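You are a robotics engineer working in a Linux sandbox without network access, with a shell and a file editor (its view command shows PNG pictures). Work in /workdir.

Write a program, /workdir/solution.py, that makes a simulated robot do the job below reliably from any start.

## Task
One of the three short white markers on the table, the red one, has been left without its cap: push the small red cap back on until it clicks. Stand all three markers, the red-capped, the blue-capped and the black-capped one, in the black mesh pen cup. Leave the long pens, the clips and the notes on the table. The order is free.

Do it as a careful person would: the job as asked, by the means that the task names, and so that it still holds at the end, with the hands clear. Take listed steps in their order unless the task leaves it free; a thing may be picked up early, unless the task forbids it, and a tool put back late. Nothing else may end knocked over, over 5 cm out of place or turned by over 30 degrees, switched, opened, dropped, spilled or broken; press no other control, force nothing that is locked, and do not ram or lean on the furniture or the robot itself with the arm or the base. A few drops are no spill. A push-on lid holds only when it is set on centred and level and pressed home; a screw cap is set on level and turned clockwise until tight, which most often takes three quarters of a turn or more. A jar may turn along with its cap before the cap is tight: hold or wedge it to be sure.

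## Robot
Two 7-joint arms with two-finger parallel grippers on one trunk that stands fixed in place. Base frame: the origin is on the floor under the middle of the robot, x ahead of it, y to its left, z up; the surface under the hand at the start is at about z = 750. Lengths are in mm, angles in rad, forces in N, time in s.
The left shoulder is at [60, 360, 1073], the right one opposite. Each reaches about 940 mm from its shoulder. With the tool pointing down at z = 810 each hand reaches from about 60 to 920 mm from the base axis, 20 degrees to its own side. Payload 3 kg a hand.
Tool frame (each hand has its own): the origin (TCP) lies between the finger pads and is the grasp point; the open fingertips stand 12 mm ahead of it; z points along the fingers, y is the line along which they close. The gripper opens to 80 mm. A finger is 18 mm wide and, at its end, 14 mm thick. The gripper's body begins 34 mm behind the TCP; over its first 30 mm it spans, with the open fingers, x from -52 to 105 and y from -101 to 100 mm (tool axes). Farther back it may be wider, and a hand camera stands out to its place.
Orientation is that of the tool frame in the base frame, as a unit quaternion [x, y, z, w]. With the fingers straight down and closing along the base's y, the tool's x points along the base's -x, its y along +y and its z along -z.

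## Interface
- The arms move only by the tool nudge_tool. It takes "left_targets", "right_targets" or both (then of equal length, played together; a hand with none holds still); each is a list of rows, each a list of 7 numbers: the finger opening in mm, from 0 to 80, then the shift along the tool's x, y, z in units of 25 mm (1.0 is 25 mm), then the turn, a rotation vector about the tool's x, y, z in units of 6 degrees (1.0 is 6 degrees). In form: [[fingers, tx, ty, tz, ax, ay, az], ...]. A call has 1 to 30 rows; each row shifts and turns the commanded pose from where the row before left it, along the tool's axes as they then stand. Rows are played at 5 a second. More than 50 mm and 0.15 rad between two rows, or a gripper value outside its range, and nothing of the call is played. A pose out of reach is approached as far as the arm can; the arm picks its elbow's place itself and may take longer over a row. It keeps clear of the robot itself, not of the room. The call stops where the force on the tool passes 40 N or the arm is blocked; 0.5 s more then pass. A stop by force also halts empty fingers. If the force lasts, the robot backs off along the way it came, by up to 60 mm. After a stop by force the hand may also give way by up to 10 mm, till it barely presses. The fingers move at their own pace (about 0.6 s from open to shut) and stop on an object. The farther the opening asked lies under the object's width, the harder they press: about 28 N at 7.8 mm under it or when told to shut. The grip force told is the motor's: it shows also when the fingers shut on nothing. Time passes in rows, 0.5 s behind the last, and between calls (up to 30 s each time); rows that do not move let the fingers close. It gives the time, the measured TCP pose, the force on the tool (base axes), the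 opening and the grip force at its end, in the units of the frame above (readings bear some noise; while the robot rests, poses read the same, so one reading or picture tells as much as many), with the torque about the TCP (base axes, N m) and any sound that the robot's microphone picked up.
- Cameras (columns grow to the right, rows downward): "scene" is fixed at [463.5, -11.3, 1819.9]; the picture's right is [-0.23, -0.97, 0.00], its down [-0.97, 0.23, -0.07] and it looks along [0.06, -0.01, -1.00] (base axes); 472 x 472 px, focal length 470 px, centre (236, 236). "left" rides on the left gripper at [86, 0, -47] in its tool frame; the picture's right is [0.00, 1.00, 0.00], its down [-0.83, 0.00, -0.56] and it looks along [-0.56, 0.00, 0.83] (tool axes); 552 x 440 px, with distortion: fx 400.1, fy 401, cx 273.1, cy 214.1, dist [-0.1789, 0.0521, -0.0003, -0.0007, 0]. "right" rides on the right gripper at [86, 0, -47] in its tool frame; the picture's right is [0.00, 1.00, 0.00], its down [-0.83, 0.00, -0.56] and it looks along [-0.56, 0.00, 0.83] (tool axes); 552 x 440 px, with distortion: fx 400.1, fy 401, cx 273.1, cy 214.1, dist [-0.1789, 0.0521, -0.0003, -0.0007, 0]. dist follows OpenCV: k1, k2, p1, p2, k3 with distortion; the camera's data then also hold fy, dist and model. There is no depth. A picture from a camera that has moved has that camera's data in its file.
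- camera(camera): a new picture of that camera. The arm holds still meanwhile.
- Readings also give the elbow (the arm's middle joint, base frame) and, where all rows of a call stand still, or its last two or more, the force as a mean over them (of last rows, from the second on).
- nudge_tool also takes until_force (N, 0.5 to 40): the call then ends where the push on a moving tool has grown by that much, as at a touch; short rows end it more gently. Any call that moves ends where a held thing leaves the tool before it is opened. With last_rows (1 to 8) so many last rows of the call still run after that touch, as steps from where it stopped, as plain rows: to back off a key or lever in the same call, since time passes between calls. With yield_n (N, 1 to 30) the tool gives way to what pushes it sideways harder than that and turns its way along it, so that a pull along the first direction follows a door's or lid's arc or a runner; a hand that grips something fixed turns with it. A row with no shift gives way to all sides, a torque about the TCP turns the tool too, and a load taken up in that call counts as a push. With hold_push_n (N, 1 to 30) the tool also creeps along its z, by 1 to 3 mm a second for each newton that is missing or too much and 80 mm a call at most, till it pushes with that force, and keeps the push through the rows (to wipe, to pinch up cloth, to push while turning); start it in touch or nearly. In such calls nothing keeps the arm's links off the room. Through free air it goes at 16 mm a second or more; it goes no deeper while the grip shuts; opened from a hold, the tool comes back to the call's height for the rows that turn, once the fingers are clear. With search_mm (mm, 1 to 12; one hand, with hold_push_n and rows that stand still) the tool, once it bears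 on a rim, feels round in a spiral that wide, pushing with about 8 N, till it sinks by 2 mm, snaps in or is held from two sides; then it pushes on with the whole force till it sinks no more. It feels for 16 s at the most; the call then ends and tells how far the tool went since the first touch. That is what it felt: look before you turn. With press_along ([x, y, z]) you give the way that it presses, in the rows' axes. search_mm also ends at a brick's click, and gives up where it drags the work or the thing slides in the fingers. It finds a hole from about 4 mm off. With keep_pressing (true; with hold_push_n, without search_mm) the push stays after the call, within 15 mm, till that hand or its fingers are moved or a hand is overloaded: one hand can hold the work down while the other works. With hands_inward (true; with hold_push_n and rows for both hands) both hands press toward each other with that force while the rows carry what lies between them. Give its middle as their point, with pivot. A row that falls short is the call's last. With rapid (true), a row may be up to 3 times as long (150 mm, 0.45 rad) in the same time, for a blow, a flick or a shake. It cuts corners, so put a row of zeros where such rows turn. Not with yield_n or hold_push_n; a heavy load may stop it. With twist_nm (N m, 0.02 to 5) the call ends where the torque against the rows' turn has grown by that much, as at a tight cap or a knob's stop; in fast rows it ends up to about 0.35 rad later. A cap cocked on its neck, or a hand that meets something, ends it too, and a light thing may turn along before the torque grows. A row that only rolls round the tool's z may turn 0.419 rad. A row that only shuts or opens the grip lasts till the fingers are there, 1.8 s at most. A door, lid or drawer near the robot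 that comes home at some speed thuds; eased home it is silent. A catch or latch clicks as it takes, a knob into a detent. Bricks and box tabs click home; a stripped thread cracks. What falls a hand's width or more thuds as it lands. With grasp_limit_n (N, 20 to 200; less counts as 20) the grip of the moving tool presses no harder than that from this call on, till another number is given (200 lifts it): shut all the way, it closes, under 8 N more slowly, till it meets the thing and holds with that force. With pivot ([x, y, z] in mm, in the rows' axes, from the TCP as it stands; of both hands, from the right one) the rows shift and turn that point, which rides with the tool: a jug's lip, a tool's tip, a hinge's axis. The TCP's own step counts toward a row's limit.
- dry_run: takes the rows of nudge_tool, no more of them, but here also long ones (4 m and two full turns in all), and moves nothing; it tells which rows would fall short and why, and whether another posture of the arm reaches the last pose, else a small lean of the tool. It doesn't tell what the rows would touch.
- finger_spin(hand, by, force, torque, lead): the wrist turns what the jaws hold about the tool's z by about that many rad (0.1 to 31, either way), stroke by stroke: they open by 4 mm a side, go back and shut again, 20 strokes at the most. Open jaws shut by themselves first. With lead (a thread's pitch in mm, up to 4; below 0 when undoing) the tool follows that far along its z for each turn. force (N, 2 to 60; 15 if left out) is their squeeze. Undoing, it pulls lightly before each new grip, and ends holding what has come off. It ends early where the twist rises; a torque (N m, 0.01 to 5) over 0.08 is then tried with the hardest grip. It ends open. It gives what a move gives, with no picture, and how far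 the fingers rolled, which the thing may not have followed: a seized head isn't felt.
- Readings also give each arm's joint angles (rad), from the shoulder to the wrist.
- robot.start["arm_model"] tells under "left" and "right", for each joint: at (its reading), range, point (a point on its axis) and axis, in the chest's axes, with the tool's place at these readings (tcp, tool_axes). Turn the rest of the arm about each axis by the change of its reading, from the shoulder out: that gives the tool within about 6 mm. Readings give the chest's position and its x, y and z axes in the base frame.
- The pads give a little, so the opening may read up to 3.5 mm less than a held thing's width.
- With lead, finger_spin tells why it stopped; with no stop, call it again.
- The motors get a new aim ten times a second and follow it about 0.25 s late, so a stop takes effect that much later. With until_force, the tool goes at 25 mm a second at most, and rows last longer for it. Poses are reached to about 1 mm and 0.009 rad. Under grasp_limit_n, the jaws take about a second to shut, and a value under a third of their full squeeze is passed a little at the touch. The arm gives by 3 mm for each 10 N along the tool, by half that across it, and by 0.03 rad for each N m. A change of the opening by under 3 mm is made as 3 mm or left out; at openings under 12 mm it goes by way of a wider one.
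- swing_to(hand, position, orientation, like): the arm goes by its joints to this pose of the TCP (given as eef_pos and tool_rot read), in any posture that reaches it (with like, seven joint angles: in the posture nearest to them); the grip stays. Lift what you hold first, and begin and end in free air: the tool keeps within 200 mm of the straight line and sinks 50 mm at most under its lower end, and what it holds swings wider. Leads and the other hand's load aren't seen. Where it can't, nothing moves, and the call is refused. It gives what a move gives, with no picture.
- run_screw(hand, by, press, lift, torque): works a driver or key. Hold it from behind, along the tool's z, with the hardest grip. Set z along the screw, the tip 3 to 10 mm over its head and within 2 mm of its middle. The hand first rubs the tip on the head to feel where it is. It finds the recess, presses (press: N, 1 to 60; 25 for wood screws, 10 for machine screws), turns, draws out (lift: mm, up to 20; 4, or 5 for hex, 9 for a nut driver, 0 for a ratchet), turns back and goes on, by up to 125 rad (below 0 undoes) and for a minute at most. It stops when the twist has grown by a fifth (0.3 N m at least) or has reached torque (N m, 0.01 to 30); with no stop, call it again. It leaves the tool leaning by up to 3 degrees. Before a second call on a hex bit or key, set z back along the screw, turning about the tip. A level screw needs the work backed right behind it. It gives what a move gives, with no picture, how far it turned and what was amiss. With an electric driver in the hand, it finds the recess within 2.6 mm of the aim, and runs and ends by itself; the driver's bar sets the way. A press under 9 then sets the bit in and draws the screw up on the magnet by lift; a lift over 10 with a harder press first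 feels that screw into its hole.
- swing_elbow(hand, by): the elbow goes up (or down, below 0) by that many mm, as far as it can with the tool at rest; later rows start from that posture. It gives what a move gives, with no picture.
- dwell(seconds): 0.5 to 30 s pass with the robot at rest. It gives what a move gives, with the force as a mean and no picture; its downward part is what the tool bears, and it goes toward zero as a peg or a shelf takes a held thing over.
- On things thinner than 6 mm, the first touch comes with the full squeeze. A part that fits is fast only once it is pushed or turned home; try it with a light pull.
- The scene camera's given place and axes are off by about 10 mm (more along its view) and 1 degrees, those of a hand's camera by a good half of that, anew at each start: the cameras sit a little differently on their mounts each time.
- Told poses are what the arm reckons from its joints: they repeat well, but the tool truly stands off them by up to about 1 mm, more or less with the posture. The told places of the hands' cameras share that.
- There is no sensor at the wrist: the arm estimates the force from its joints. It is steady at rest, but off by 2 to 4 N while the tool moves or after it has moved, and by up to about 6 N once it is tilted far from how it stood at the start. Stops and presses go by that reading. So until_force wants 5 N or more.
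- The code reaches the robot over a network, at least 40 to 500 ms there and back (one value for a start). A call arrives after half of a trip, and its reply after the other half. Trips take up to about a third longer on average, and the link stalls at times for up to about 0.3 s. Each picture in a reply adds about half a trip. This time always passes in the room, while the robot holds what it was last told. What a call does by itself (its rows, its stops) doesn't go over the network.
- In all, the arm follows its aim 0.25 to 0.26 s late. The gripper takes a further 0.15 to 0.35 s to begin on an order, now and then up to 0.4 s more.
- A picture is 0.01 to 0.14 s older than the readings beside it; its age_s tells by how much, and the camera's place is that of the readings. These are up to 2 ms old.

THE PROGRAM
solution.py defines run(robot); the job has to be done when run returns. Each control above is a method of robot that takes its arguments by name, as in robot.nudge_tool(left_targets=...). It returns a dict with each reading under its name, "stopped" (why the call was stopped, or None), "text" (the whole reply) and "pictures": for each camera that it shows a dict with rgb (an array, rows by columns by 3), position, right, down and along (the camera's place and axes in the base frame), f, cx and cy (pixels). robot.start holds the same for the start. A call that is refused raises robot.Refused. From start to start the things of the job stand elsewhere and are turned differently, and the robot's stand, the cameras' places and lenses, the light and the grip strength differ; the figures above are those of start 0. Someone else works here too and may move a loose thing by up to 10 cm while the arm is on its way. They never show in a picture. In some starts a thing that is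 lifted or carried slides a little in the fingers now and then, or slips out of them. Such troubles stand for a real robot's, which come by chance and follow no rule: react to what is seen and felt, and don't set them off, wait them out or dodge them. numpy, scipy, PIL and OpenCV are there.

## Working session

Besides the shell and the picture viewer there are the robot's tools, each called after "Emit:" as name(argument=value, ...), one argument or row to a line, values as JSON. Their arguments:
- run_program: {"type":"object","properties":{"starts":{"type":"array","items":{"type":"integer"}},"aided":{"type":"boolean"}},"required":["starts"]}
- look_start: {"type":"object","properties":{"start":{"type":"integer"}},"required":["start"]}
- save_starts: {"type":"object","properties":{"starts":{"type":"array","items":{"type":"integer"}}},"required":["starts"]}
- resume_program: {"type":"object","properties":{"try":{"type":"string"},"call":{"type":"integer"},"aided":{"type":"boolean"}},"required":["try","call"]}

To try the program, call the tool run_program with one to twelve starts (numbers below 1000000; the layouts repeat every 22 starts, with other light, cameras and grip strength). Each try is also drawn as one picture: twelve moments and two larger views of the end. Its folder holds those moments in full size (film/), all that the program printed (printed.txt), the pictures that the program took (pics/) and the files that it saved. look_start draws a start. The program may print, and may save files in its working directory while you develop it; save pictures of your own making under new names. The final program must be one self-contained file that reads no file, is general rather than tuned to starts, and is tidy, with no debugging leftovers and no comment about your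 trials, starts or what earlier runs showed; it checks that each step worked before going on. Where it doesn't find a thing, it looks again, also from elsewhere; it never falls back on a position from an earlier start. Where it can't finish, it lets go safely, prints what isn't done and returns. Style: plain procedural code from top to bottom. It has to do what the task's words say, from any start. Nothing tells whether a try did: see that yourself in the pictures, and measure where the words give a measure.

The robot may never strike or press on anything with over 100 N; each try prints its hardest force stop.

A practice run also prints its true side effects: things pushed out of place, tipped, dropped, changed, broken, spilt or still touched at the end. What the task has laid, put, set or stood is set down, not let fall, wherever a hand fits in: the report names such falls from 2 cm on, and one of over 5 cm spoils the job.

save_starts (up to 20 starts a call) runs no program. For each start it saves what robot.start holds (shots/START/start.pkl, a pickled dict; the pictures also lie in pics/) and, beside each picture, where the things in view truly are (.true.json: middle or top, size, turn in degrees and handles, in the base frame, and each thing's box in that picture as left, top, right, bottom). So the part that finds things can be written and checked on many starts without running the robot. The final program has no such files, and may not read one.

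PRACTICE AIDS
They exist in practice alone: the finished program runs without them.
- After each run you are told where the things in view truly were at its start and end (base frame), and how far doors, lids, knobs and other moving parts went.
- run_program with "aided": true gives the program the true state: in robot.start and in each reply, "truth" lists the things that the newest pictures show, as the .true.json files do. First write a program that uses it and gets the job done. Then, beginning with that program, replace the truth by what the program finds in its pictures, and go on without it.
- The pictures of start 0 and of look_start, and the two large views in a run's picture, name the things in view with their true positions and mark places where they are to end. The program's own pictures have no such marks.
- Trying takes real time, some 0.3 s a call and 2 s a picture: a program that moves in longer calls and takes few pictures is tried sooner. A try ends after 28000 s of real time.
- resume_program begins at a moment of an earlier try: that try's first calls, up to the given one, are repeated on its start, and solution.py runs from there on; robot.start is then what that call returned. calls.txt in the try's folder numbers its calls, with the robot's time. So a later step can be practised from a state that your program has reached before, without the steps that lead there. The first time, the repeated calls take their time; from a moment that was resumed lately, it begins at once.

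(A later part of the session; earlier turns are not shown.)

View /workdir/tmp/a.png

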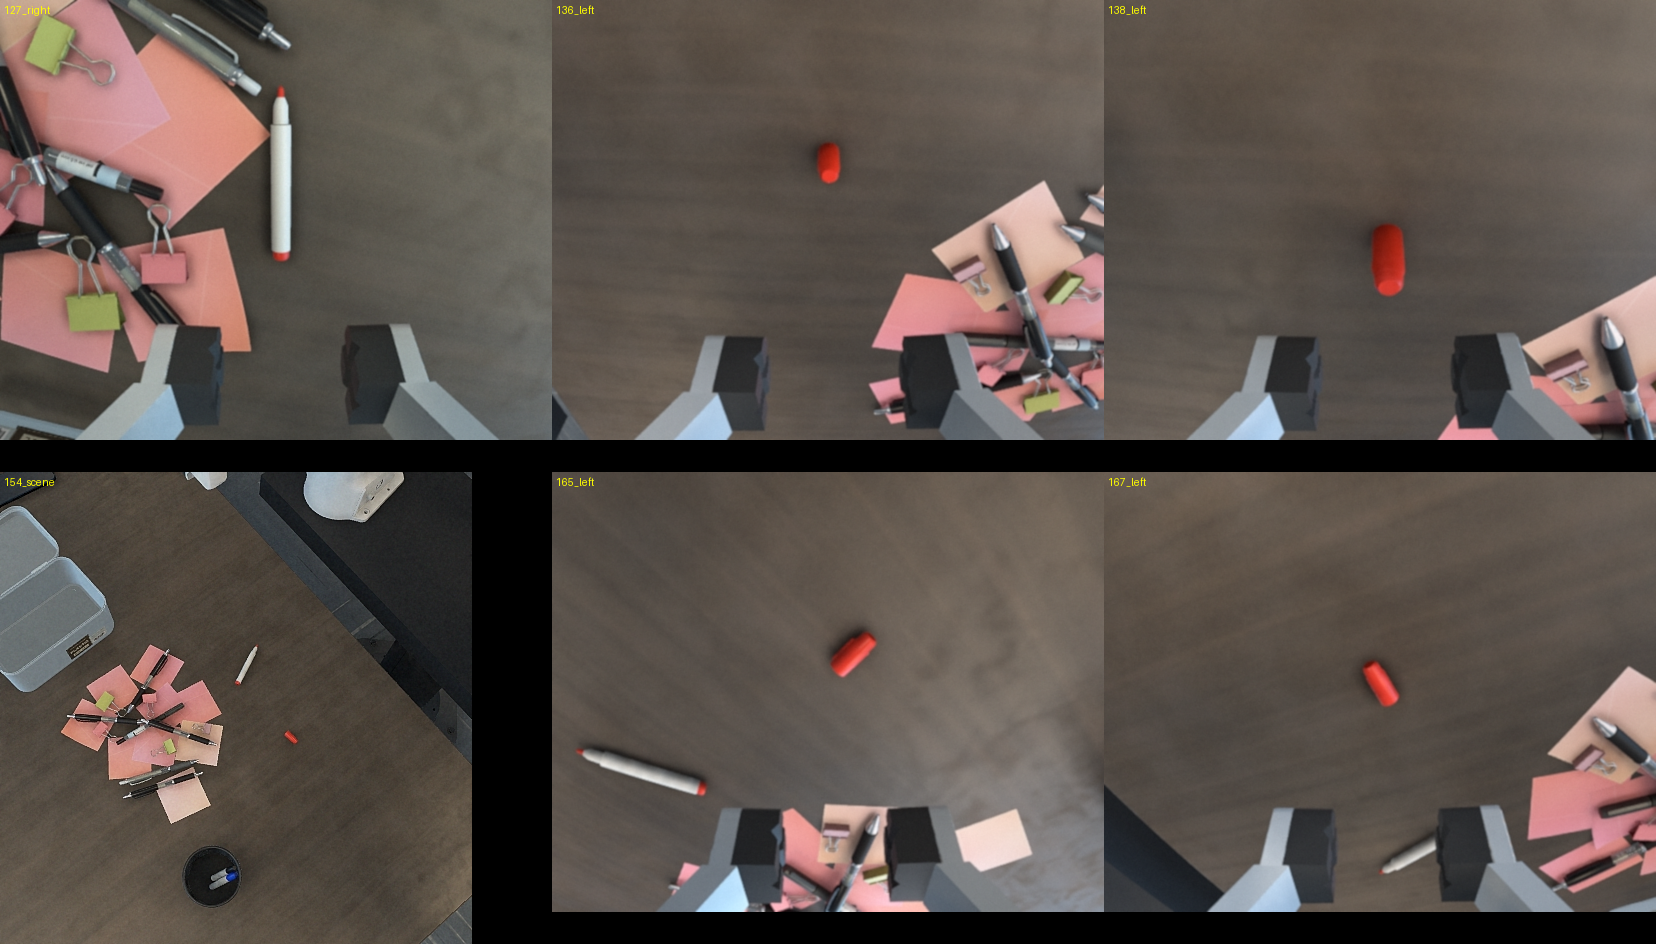

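Emit:
resume_program(
  try="029_start132007",
  call=122,
)

```text
start 132007: the program ran to its end; ended at 281 s after 0 calls; force stops 1, the hardest at 40 N; side effects: red marker is still touched; picture: runs/031_start132007/film.png
truly, at the start (base frame, mm): red marker middle [759.0, -106.0, 755.0], turned 15.0 degrees; pen cup middle [781.0, 132.0, 799.0], turned 31.0 degrees; blue marker middle [419.0, -85.0, 755.0], turned 0.0 degrees; black marker middle [493.0, 179.0, 755.0], turned -30.0 degrees; storage box middle [678.0, -389.0, 798.0], turned -87.0 degrees; gel pen middle [588.0, -192.0, 755.0], turned 113.0 degrees; large green clip jaw middle [672.0, -210.0, 758.0], turned to -0.0 degrees (shut 0.0, open 36.0); memo note middle [646.0, -220.0, 750.0], its own corners [[685.0, -184.0, 750.0], [609.0, -181.0, 750.0], [607.0, -257.0, 750.0], [683.0, -260.0, 750.0]], 100% lying open; black pen button middle [636.0, -133.0, 767.0], slid to -0.0 (shut 0.0, open 7.0); large binder clip middle [672.0, -211.0, 754.0], turned 110.0 degrees; medium pink clip jaw middle [604.0, -164.0, 756.0], turned to -0.0 degrees (shut 0.0, open 36.0); upper large green clip handle middle [662.0, -183.0, 754.0], turned to -0.0 degrees (shut 0.0, open 162.0); memo note middle [557.0, -207.0, 750.0], its own corners [[538.0, -257.0, 750.0], [607.0, -226.0, 750.0], [577.0, -157.0, 750.0], [507.0, -187.0, 750.0]], 100% lying open; black pen refill middle [650.0, -168.0, 756.0], slid to -0.0 (shut 0.0, open 7.0); medium binder clip middle [603.0, -165.0, 753.0], turned 58.0 degrees; lower large green clip handle middle [662.0, -183.0, 752.0], turned to -0.0 degrees (shut 0.0, open 162.0)
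truly, at the end (base frame, mm): red marker middle [480.0, 35.0, 803.0], turned -1.0 degrees; pen cup middle [778.0, 137.0, 799.0], turned 28.0 degrees; blue marker middle [769.0, 152.0, 797.0], turned 129.0 degrees; black marker middle [761.0, 142.0, 798.0], turned 172.0 degrees; memo note middle [662.0, 16.0, 750.0], its own corners [[617.0, -13.0, 750.0], [691.0, -30.0, 750.0], [707.0, 44.0, 750.0], [633.0, 61.0, 750.0]], 100% lying open; gel pen middle [665.0, -38.0, 755.0], turned 69.0 degrees; gel pen middle [673.0, -14.0, 755.0], turned 70.0 degrees; memo note middle [557.0, -207.0, 750.0], its own corners [[538.0, -257.0, 750.0], [607.0, -226.0, 750.0], [577.0, -157.0, 750.0], [507.0, -187.0, 750.0]], 100% lying open; memo note middle [696.0, -98.0, 750.0], its own corners [[685.0, -45.0, 750.0], [643.0, -109.0, 750.0], [707.0, -150.0, 751.0], [749.0, -87.0, 750.0]], 100% lying open; gel pen middle [685.0, -175.0, 756.0], turned 47.0 degrees; marker cap middle [747.0, 147.0, 834.0], turned 172.0 degrees; marker cap middle [752.0, 157.0, 833.0], turned 129.0 degrees; memo note middle [719.0, -193.0, 751.0], its own corners [[668.0, -176.0, 750.0], [702.0, -244.0, 750.0], [768.0, -210.0, 759.0], [736.0, -142.0, 750.0]], 100% lying open; storage box middle [678.0, -389.0, 798.0], turned -87.0 degrees
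truly, parts that move: large green clip jaw turns from 0 (shut) to 36 (open) degrees: -0 at the start, -0 to -0 on the way, -0 at the end; black pen button slides from 0 (shut) to 7 (open) mm: -0 at the start, -0 to -0 on the way, -0 at the end; medium pink clip jaw turns from 0 (shut) to 36 (open) degrees: -0 at the start, -0 to -0 on the way, -0 at the end; upper large green clip handle turns from 0 (shut) to 162 (open) degrees: -0 at the start, -0 to -0 on the way, -0 at the end; black pen refill slides from 0 (shut) to 7 (open) mm: -0 at the start, -0 to -0 on the way, -0 at the end; lower large green clip handle turns from 0 (shut) to 162 (open) degrees: -0 at the start, -0 to -0 on the way, -0 at the end; clear pen button slides from 0 (shut) to 7 (open) mm: -0 at the start, -0 to -0 on the way, -0 at the end; upper medium pink clip handle turns from 0 (shut) to 163 (open) degrees: -0 at the start, -0 to -0 on the way, -0 at the end
time 280.7
stopped None
heard None
left_eef_pos [470.7, 64.6, 824.5]
left_contact_force [0.2, 0.4, 0.1]
left_grip_width 43.6
right_eef_pos [484.8, 15.5, 799.5]
right_contact_force [-1.6, 0.6, 0.8]
right_grip_width 8.9
```

```bash
cd /workdir && wc -l solution.py tmp/final_v4.py && head -8 solution.py && cmp tmp/final_v4.py runs/029_start132007/solution.py && echo "saved copy equals the program of run 029"
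```

```text
    5 solution.py
 1165 tmp/final_v4.py
 1170 total
def run(robot):
    s = robot.start
    for k in ('time', 'stopped', 'heard', 'left_eef_pos', 'left_contact_force', 'left_grip_width',
              'right_eef_pos', 'right_contact_force', 'right_grip_width'):
        print(k, s.get(k))
saved copy equals the program of run 029
```

Emit:
resume_program(
  try="029_start132007",
  call=121,
)

```text
start 132007: the program ran to its end; ended at 280 s after 0 calls; force stops 1, the hardest at 40 N; side effects: red marker is still touched; red marker/cap is still touched; picture: runs/032_start132007/film.png
truly, at the start (base frame, mm): red marker middle [759.0, -106.0, 755.0], turned 15.0 degrees; pen cup middle [781.0, 132.0, 799.0], turned 31.0 degrees; blue marker middle [419.0, -85.0, 755.0], turned 0.0 degrees; black marker middle [493.0, 179.0, 755.0], turned -30.0 degrees; storage box middle [678.0, -389.0, 798.0], turned -87.0 degrees; gel pen middle [588.0, -192.0, 755.0], turned 113.0 degrees; large green clip jaw middle [672.0, -210.0, 758.0], turned to -0.0 degrees (shut 0.0, open 36.0); memo note middle [646.0, -220.0, 750.0], its own corners [[685.0, -184.0, 750.0], [609.0, -181.0, 750.0], [607.0, -257.0, 750.0], [683.0, -260.0, 750.0]], 100% lying open; black pen button middle [636.0, -133.0, 767.0], slid to -0.0 (shut 0.0, open 7.0); large binder clip middle [672.0, -211.0, 754.0], turned 110.0 degrees; medium pink clip jaw middle [604.0, -164.0, 756.0], turned to -0.0 degrees (shut 0.0, open 36.0); upper large green clip handle middle [662.0, -183.0, 754.0], turned to -0.0 degrees (shut 0.0, open 162.0); memo note middle [557.0, -207.0, 750.0], its own corners [[538.0, -257.0, 750.0], [607.0, -226.0, 750.0], [577.0, -157.0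, 750.0], [507.0, -187.0, 750.0]], 100% lying open; black pen refill middle [650.0, -168.0, 756.0], slid to -0.0 (shut 0.0, open 7.0); medium binder clip middle [603.0, -165.0, 753.0], turned 58.0 degrees; lower large green clip handle middle [662.0, -183.0, 752.0], turned to -0.0 degrees (shut 0.0, open 162.0)
truly, at the end (base frame, mm): red marker middle [482.0, 31.0, 800.0], turned -2.0 degrees; pen cup middle [778.0, 137.0, 799.0], turned 28.0 degrees; blue marker middle [769.0, 152.0, 797.0], turned 129.0 degrees; black marker middle [761.0, 142.0, 798.0], turned 172.0 degrees; marker cap middle [474.0, 62.0, 822.0], turned 9.0 degrees; memo note middle [662.0, 16.0, 750.0], its own corners [[617.0, -13.0, 750.0], [691.0, -30.0, 750.0], [707.0, 44.0, 750.0], [633.0, 61.0, 750.0]], 100% lying open; gel pen middle [665.0, -38.0, 755.0], turned 69.0 degrees; gel pen middle [673.0, -14.0, 755.0], turned 70.0 degrees; memo note middle [557.0, -207.0, 750.0], its own corners [[538.0, -257.0, 750.0], [607.0, -226.0, 750.0], [577.0, -157.0, 750.0], [507.0, -187.0, 750.0]], 100% lying open; memo note middle [696.0, -98.0, 750.0], its own corners [[685.0, -45.0, 750.0], [643.0, -109.0, 750.0], [707.0, -150.0, 751.0], [749.0, -87.0, 750.0]], 100% lying open; gel pen middle [685.0, -175.0, 756.0], turned 47.0 degrees; marker cap middle [747.0, 147.0, 834.0], turned 172.0 degrees; marker cap middle [752.0, 157.0, 833.0], turned 129.0 degrees; memo note middle [719.0, -193.0, 751.0], its own corners [[668.0, -176.0, 750.0], [702.0, -244.0, 750.0], [768.0, -210.0, 759.0], [736.0, -142.0, 750.0]], 100% lying open; storage box middle [678.0, -389.0, 798.0], turned -87.0 degrees
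truly, parts that move: large green clip jaw turns from 0 (shut) to 36 (open) degrees: -0 at the start, -0 to -0 on the way, -0 at the end; black pen button slides from 0 (shut) to 7 (open) mm: -0 at the start, -0 to -0 on the way, -0 at the end; medium pink clip jaw turns from 0 (shut) to 36 (open) degrees: -0 at the start, -0 to -0 on the way, -0 at the end; upper large green clip handle turns from 0 (shut) to 162 (open) degrees: -0 at the start, -0 to -0 on the way, -0 at the end; black pen refill slides from 0 (shut) to 7 (open) mm: -0 at the start, -0 to -0 on the way, -0 at the end; lower large green clip handle turns from 0 (shut) to 162 (open) degrees: -0 at the start, -0 to -0 on the way, -0 at the end; clear pen button slides from 0 (shut) to 7 (open) mm: -0 at the start, -0 to -0 on the way, -0 at the end; upper medium pink clip handle turns from 0 (shut) to 163 (open) degrees: -0 at the start, -0 to -0 on the way, -0 at the end
time 279.5
stopped None
heard snap
left_eef_pos [470.5, 67.8, 826.8]
left_contact_force [-3.1, 8.4, 8.7]
left_grip_width 9.6
right_eef_pos [487.0, 10.5, 797.0]
right_contact_force [1.3, -8.7, -5.6]
right_grip_width 8.9
```

Emit:
resume_program(
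  try="029_start132007",
  call=120,
)

```text
start 132007: the program ran to its end; ended at 279 s after 0 calls; force stops 1, the hardest at 40 N; side effects: red marker is still touched; red marker/cap is still touched; picture: runs/033_start132007/film.png
truly, at the start (base frame, mm): red marker middle [759.0, -106.0, 755.0], turned 15.0 degrees; pen cup middle [781.0, 132.0, 799.0], turned 31.0 degrees; blue marker middle [419.0, -85.0, 755.0], turned 0.0 degrees; black marker middle [493.0, 179.0, 755.0], turned -30.0 degrees; storage box middle [678.0, -389.0, 798.0], turned -87.0 degrees; gel pen middle [588.0, -192.0, 755.0], turned 113.0 degrees; large green clip jaw middle [672.0, -210.0, 758.0], turned to -0.0 degrees (shut 0.0, open 36.0); memo note middle [646.0, -220.0, 750.0], its own corners [[685.0, -184.0, 750.0], [609.0, -181.0, 750.0], [607.0, -257.0, 750.0], [683.0, -260.0, 750.0]], 100% lying open; black pen button middle [636.0, -133.0, 767.0], slid to -0.0 (shut 0.0, open 7.0); large binder clip middle [672.0, -211.0, 754.0], turned 110.0 degrees; medium pink clip jaw middle [604.0, -164.0, 756.0], turned to -0.0 degrees (shut 0.0, open 36.0); upper large green clip handle middle [662.0, -183.0, 754.0], turned to -0.0 degrees (shut 0.0, open 162.0); memo note middle [557.0, -207.0, 750.0], its own corners [[538.0, -257.0, 750.0], [607.0, -226.0, 750.0], [577.0, -157.0, 750.0], [507.0, -187.0, 750.0]], 100% lying open; black pen refill middle [650.0, -168.0, 756.0], slid to -0.0 (shut 0.0, open 7.0); medium binder clip middle [603.0, -165.0, 753.0], turned 58.0 degrees; lower large green clip handle middle [662.0, -183.0, 752.0], turned to -0.0 degrees (shut 0.0, open 162.0)
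truly, at the end (base frame, mm): red marker middle [481.0, 31.0, 800.0], turned -2.0 degrees; pen cup middle [778.0, 137.0, 799.0], turned 28.0 degrees; blue marker middle [769.0, 152.0, 797.0], turned 129.0 degrees; black marker middle [761.0, 142.0, 798.0], turned 172.0 degrees; marker cap middle [474.0, 64.0, 823.0], turned 10.0 degrees; memo note middle [662.0, 16.0, 750.0], its own corners [[617.0, -13.0, 750.0], [691.0, -30.0, 750.0], [707.0, 44.0, 750.0], [633.0, 61.0, 750.0]], 100% lying open; gel pen middle [665.0, -38.0, 755.0], turned 69.0 degrees; gel pen middle [673.0, -14.0, 755.0], turned 70.0 degrees; memo note middle [557.0, -207.0, 750.0], its own corners [[538.0, -257.0, 750.0], [607.0, -226.0, 750.0], [577.0, -157.0, 750.0], [507.0, -187.0, 750.0]], 100% lying open; memo note middle [696.0, -98.0, 750.0], its own corners [[685.0, -45.0, 750.0], [643.0, -109.0, 750.0], [707.0, -150.0, 751.0], [749.0, -87.0, 750.0]], 100% lying open; gel pen middle [685.0, -175.0, 756.0], turned 47.0 degrees; marker cap middle [747.0, 147.0, 834.0], turned 172.0 degrees; marker cap middle [752.0, 157.0, 833.0], turned 129.0 degrees; memo note middle [719.0, -193.0, 751.0], its own corners [[668.0, -176.0, 750.0], [702.0, -244.0, 750.0], [768.0, -210.0, 759.0], [736.0, -142.0, 750.0]], 100% lying open; storage box middle [678.0, -389.0, 798.0], turned -87.0 degrees
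truly, parts that move: large green clip jaw turns from 0 (shut) to 36 (open) degrees: -0 at the start, -0 to -0 on the way, -0 at the end; black pen button slides from 0 (shut) to 7 (open) mm: -0 at the start, -0 to -0 on the way, -0 at the end; medium pink clip jaw turns from 0 (shut) to 36 (open) degrees: -0 at the start, -0 to -0 on the way, -0 at the end; upper large green clip handle turns from 0 (shut) to 162 (open) degrees: -0 at the start, -0 to -0 on the way, -0 at the end; black pen refill slides from 0 (shut) to 7 (open) mm: -0 at the start, -0 to -0 on the way, -0 at the end; lower large green clip handle turns from 0 (shut) to 162 (open) degrees: -0 at the start, -0 to -0 on the way, -0 at the end; clear pen button slides from 0 (shut) to 7 (open) mm: -0 at the start, -0 to -0 on the way, -0 at the end; upper medium pink clip handle turns from 0 (shut) to 163 (open) degrees: -0 at the start, -0 to -0 on the way, -0 at the end
time 278.5
stopped None
heard None
left_eef_pos [470.1, 69.4, 827.8]
left_contact_force [-2.1, 8.4, 7.0]
left_grip_width 9.9
right_eef_pos [486.5, 11.1, 797.6]
right_contact_force [-0.2, -7.9, -3.7]
right_grip_width 8.9
```

```bash
cd /workdir && cp tmp/final_v4.py tmp/restore_me.py; echo; cat p_debug.py; grep -il "snap" runs/*/printed.txt | wc -l; grep -h -i -B3 "snap" runs/02[0-3]*/printed.txt | cut -c1-200 | head -60
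```

```text
# ---- development harness
import pickle, sys
np.set_printoptions(precision=1, suppress=True, linewidth=250)
LOG = open('log.txt', 'w'); SHOTS = []; TRUE = {}
def DEBUG(*a): print('   ', *a, file=LOG, flush=True)
def _where():
    f = sys._getframe(2); names = []
    while f and f.f_code.co_name != 'run':
        if f.f_code.co_name not in ('play', '_play', 'move', 'shift', 'look', 'take_picture', 'travel', 'bring_to_cup'): names.append(f.f_code.co_name)
        f = f.f_back
    return '<'.join(names[:2])
def _truth(r):
    t = r.get('truth')
    if t:
        TRUE['now'] = [(x['name'], x['centre'], x.get('yaw'), x.get('tilt')) for x in t if 'marker' in x['name'] or x['name'] == 'pen cup']
def DEBUG_MOVE(state, h, goal):
    r = state['reading']; _truth(r); p, R = told_pose(r, h); c, Rc = goal
    print(f"{r['time']:.1f}", _where(), h[0], p, 'e', p - c, round(float(np.degrees(Rot.from_matrix(Rc.T @ R).magnitude())), 1), 'F', r[h + '_contact_force'], 'w', [(r[k + '_grip_width'], r[k + '_finger_force']) for k in HANDS], 'q', ' '.join(f'{v:.2f}' for v in r[h + '_joint angles']), r.get('heard') or '', (r['stopped'] or '')[:75], file=LOG, flush=True)
def DEBUG_SHOT(state, name, r):
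    _truth(r)
    p = dict(r['pictures'][name]); p['rgb'] = cv2.imencode('.png', p['rgb'])[1]
    SHOTS.append(dict(tag=_where(), cam=name, pic=p, told=dict(state['pose']), mount=dict(state['mount']), told_mount=state['told mount'], held=pickle.loads(pickle.dumps(state['held'])), cup=state.get('cup'), true=TRUE.get('now')))
    print('  shot', len(SHOTS) - 1, name, SHOTS[-1]['tag'], [(n.replace(' marker', '').replace('marker ', ''), [round(v) for v in c], y, t) for n, c, y, t in TRUE.get('now', [])], file=LOG, flush=True)
_run = run
def run(robot):
    try: _run(robot)
    finally: pickle.dump(SHOTS, open('shots.pkl', 'wb'))
2
```

Emit:
resume_program(
  try="029_start132007",
  call=113,
)

```text
start 132007: the program ran to its end; ended at 271 s after 0 calls; force stops 1, the hardest at 40 N; side effects: red marker is still touched; red marker/cap is still touched; picture: runs/034_start132007/film.png
truly, at the start (base frame, mm): red marker middle [759.0, -106.0, 755.0], turned 15.0 degrees; pen cup middle [781.0, 132.0, 799.0], turned 31.0 degrees; blue marker middle [419.0, -85.0, 755.0], turned 0.0 degrees; black marker middle [493.0, 179.0, 755.0], turned -30.0 degrees; storage box middle [678.0, -389.0, 798.0], turned -87.0 degrees; gel pen middle [588.0, -192.0, 755.0], turned 113.0 degrees; large green clip jaw middle [672.0, -210.0, 758.0], turned to -0.0 degrees (shut 0.0, open 36.0); memo note middle [646.0, -220.0, 750.0], its own corners [[685.0, -184.0, 750.0], [609.0, -181.0, 750.0], [607.0, -257.0, 750.0], [683.0, -260.0, 750.0]], 100% lying open; black pen button middle [636.0, -133.0, 767.0], slid to -0.0 (shut 0.0, open 7.0); large binder clip middle [672.0, -211.0, 754.0], turned 110.0 degrees; medium pink clip jaw middle [604.0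, -164.0, 756.0], turned to -0.0 degrees (shut 0.0, open 36.0); upper large green clip handle middle [662.0, -183.0, 754.0], turned to -0.0 degrees (shut 0.0, open 162.0); memo note middle [557.0, -207.0, 750.0], its own corners [[538.0, -257.0, 750.0], [607.0, -226.0, 750.0], [577.0, -157.0, 750.0], [507.0, -187.0, 750.0]], 100% lying open; black pen refill middle [650.0, -168.0, 756.0], slid to -0.0 (shut 0.0, open 7.0); medium binder clip middle [603.0, -165.0, 753.0], turned 58.0 degrees; lower large green clip handle middle [662.0, -183.0, 752.0], turned to -0.0 degrees (shut 0.0, open 162.0)
truly, at the end (base frame, mm): red marker middle [479.0, 35.0, 803.0], turned -1.0 degrees; pen cup middle [778.0, 137.0, 799.0], turned 28.0 degrees; blue marker middle [769.0, 152.0, 797.0], turned 129.0 degrees; black marker middle [761.0, 142.0, 798.0], turned 172.0 degrees; marker cap middle [472.0, 72.0, 829.0], turned 10.0 degrees; memo note middle [662.0, 16.0, 750.0], its own corners [[617.0, -13.0, 750.0], [691.0, -30.0, 750.0], [707.0, 44.0, 750.0], [633.0, 61.0, 750.0]], 100% lying open; gel pen middle [665.0, -38.0, 755.0], turned 69.0 degrees; gel pen middle [673.0, -14.0, 755.0], turned 70.0 degrees; memo note middle [557.0, -207.0, 750.0], its own corners [[538.0, -257.0, 750.0], [607.0, -226.0, 750.0], [577.0, -157.0, 750.0], [507.0, -187.0, 750.0]], 100% lying open; memo note middle [696.0, -98.0, 750.0], its own corners [[685.0, -45.0, 750.0], [643.0, -109.0, 750.0], [707.0, -150.0, 751.0], [749.0, -87.0, 750.0]], 100% lying open; gel pen middle [685.0, -175.0, 756.0], turned 47.0 degrees; marker cap middle [747.0, 147.0, 834.0], turned 172.0 degrees; marker cap middle [752.0, 157.0, 833.0], turned 129.0 degrees; memo note middle [719.0, -193.0, 751.0],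 its own corners [[668.0, -176.0, 750.0], [702.0, -244.0, 750.0], [768.0, -210.0, 759.0], [736.0, -142.0, 750.0]], 100% lying open; storage box middle [678.0, -389.0, 798.0], turned -87.0 degrees
truly, parts that move: large green clip jaw turns from 0 (shut) to 36 (open) degrees: -0 at the start, -0 to -0 on the way, -0 at the end; black pen button slides from 0 (shut) to 7 (open) mm: -0 at the start, -0 to -0 on the way, -0 at the end; medium pink clip jaw turns from 0 (shut) to 36 (open) degrees: -0 at the start, -0 to -0 on the way, -0 at the end; upper large green clip handle turns from 0 (shut) to 162 (open) degrees: -0 at the start, -0 to -0 on the way, -0 at the end; black pen refill slides from 0 (shut) to 7 (open) mm: -0 at the start, -0 to -0 on the way, -0 at the end; lower large green clip handle turns from 0 (shut) to 162 (open) degrees: -0 at the start, -0 to -0 on the way, -0 at the end; clear pen button slides from 0 (shut) to 7 (open) mm: -0 at the start, -0 to -0 on the way, -0 at the end; upper medium pink clip handle turns from 0 (shut) to 163 (open) degrees: -0 at the start, -0 to -0 on the way, -0 at the end
time 271.2
stopped None
heard None
left_eef_pos [467.6, 77.7, 833.9]
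left_contact_force [0.4, -0.4, -0.6]
left_grip_width 9.9
right_eef_pos [484.6, 15.4, 799.9]
right_contact_force [-2.0, -1.2, 1.8]
right_grip_width 8.9
```

Emit:
resume_program(
  try="029_start132007",
  call=105,
)

```text
start 132007: the program ran to its end; ended at 256 s after 0 calls; force stops 1, the hardest at 40 N; side effects: red marker is still touched; red marker/cap is still touched; picture: runs/035_start132007/film.png
truly, at the start (base frame, mm): red marker middle [759.0, -106.0, 755.0], turned 15.0 degrees; pen cup middle [781.0, 132.0, 799.0], turned 31.0 degrees; blue marker middle [419.0, -85.0, 755.0], turned 0.0 degrees; black marker middle [493.0, 179.0, 755.0], turned -30.0 degrees; storage box middle [678.0, -389.0, 798.0], turned -87.0 degrees; gel pen middle [588.0, -192.0, 755.0], turned 113.0 degrees; large green clip jaw middle [672.0, -210.0, 758.0], turned to -0.0 degrees (shut 0.0, open 36.0); memo note middle [646.0, -220.0, 750.0], its own corners [[685.0, -184.0, 750.0], [609.0, -181.0, 750.0], [607.0, -257.0, 750.0], [683.0, -260.0, 750.0]], 100% lying open; black pen button middle [636.0, -133.0, 767.0], slid to -0.0 (shut 0.0, open 7.0); large binder clip middle [672.0, -211.0, 754.0], turned 110.0 degrees; medium pink clip jaw middle [604.0, -164.0, 756.0], turned to -0.0 degrees (shut 0.0, open 36.0); upper large green clip handle middle [662.0, -183.0, 754.0], turned to -0.0 degrees (shut 0.0, open 162.0); memo note middle [557.0, -207.0, 750.0], its own corners [[538.0, -257.0, 750.0], [607.0, -226.0, 750.0], [577.0, -157.0, 750.0], [507.0, -187.0, 750.0]], 100% lying open; black pen refill middle [650.0, -168.0, 756.0], slid to -0.0 (shut 0.0, open 7.0); medium binder clip middle [603.0, -165.0, 753.0], turned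 58.0 degrees; lower large green clip handle middle [662.0, -183.0, 752.0], turned to -0.0 degrees (shut 0.0, open 162.0)
truly, at the end (base frame, mm): red marker middle [465.0, -313.0, 875.0], turned 15.0 degrees; pen cup middle [778.0, 137.0, 799.0], turned 28.0 degrees; blue marker middle [769.0, 152.0, 797.0], turned 129.0 degrees; black marker middle [761.0, 142.0, 798.0], turned 172.0 degrees; small pink clip jaw middle [554.0, -54.0, 755.0], turned to -0.0 degrees (shut 0.0, open 36.0); memo note middle [580.0, -42.0, 750.0], its own corners [[634.0, -44.0, 750.0], [582.0, 11.0, 750.0], [527.0, -41.0, 750.0], [579.0, -96.0, 750.0]], 100% lying open; clear pen refill middle [602.0, -16.0, 755.0], slid to -0.0 (shut 0.0, open 7.0); memo note middle [546.0, -104.0, 750.0], its own corners [[578.0, -148.0, 750.0], [590.0, -73.0, 750.0], [514.0, -61.0, 750.0], [502.0, -136.0, 750.0]], 100% lying open; gel pen middle [594.0, -73.0, 761.0], turned -147.0 degrees; black pen button middle [521.0, -221.0, 756.0], slid to -0.0 (shut 0.0, open 7.0); pen cap middle [580.0, -115.0, 755.0], turned 83.0 degrees; medium green clip jaw middle [629.0, -68.0, 756.0], turned to -0.0 degrees (shut 0.0, open 36.0); memo note middle [557.0, -207.0, 750.0], its own corners [[538.0, -257.0, 750.0], [607.0, -226.0, 750.0], [577.0, -157.0, 750.0], [507.0, -187.0, 750.0]], 100% lying open; memo note middle [593.0, -132.0, 751.0], its own corners [[629.0, -91.0, 751.0], [553.0, -96.0, 751.0], [558.0, -172.0, 756.0], [633.0, -167.0, 750.0]], 100% lying open; memo note middle [662.0, 16.0, 750.0], its own corners [[617.0, -13.0, 750.0], [691.0, -30.0, 750.0], [707.0, 44.0, 750.0], [633.0, 61.0, 750.0]], 100% lying open; memo note middle [643.0, -88.0, 750.0], its own corners [[640.0, -142.0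, 750.0], [697.0, -91.0, 751.0], [646.0, -35.0, 750.0], [589.0, -85.0, 750.0]], 100% lying open
truly, parts that move: large green clip jaw turns from 0 (shut) to 36 (open) degrees: -0 at the start, -0 to -0 on the way, -0 at the end; black pen button slides from 0 (shut) to 7 (open) mm: -0 at the start, -0 to -0 on the way, -0 at the end; medium pink clip jaw turns from 0 (shut) to 36 (open) degrees: -0 at the start, -0 to -0 on the way, -0 at the end; upper large green clip handle turns from 0 (shut) to 162 (open) degrees: -0 at the start, -0 to -0 on the way, -0 at the end; black pen refill slides from 0 (shut) to 7 (open) mm: -0 at the start, -0 to -0 on the way, -0 at the end; lower large green clip handle turns from 0 (shut) to 162 (open) degrees: -0 at the start, -0 to -0 on the way, -0 at the end; clear pen button slides from 0 (shut) to 7 (open) mm: -0 at the start, -0 to -0 on the way, -0 at the end; upper medium pink clip handle turns from 0 (shut) to 163 (open) degrees: -0 at the start, -0 to -0 on the way, -0 at the end
time 256.0
stopped stopped in row 1 (left hand): the force on the tool passed its limit at 40 N (the readings are from after the stop); the commanded pose is now the measured one
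heard None
left_eef_pos [457.7, 20.7, 771.3]
left_contact_force [-0.2, -0.5, 1.3]
left_grip_width 9.9
right_eef_pos [470.3, -331.3, 884.2]
right_contact_force [-1.0, -1.3, 1.3]
right_grip_width 8.9
```

```bash
cd /workdir && cp tmp/final_v4.py solution.py && rm -f tmp/restore_me.py && python3 -m py_compile solution.py && wc -l solution.py
for d in runs/028_start* runs/029_start*; do cmp -s solution.py $d/solution.py && s=identical || s=DIFFERENT; echo "$d $s | restarts: $(grep -c 'Starting over' $d/printed.txt) | $(tail -1 $d/printed.txt)"; done
echo "file access / leftovers:"; grep -nE "open\(|pickle|truth|DEBUG|imread|imwrite|np\.load" solution.py || echo none
```

```text
1165 solution.py
runs/028_start22004 identical | restarts: 0 | The red marker is capped, and all three markers stand in the cup.
runs/028_start33006 identical | restarts: 0 | The red marker is capped, and all three markers stand in the cup.
runs/028_start44009 identical | restarts: 0 | The red marker is capped, and all three markers stand in the cup.
runs/028_start55010 identical | restarts: 0 | The red marker is capped, and all three markers stand in the cup.
runs/028_start66012 identical | restarts: 0 | The red marker is capped, and all three markers stand in the cup.
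runs/028_start77015 identical | restarts: 0 | The red marker is capped, and all three markers stand in the cup.
runs/029_start110019 identical | restarts: 1 | The red marker is capped, and all three markers stand in the cup.
runs/029_start121003 identical | restarts: 0 | The red marker is capped, and all three markers stand in the cup.
runs/029_start132007 identical | restarts: 0 | The red marker is capped, and all three markers stand in the cup.
runs/029_start143000 identical | restarts: 0 | The red marker is capped, and all three markers stand in the cup.
runs/029_start88016 identical | restarts: 0 | The red marker is capped, and all three markers stand in the cup.
runs/029_start99018 identical | restarts: 0 | The red marker is capped, and all three markers stand in the cup.
file access / leftovers:
none
```

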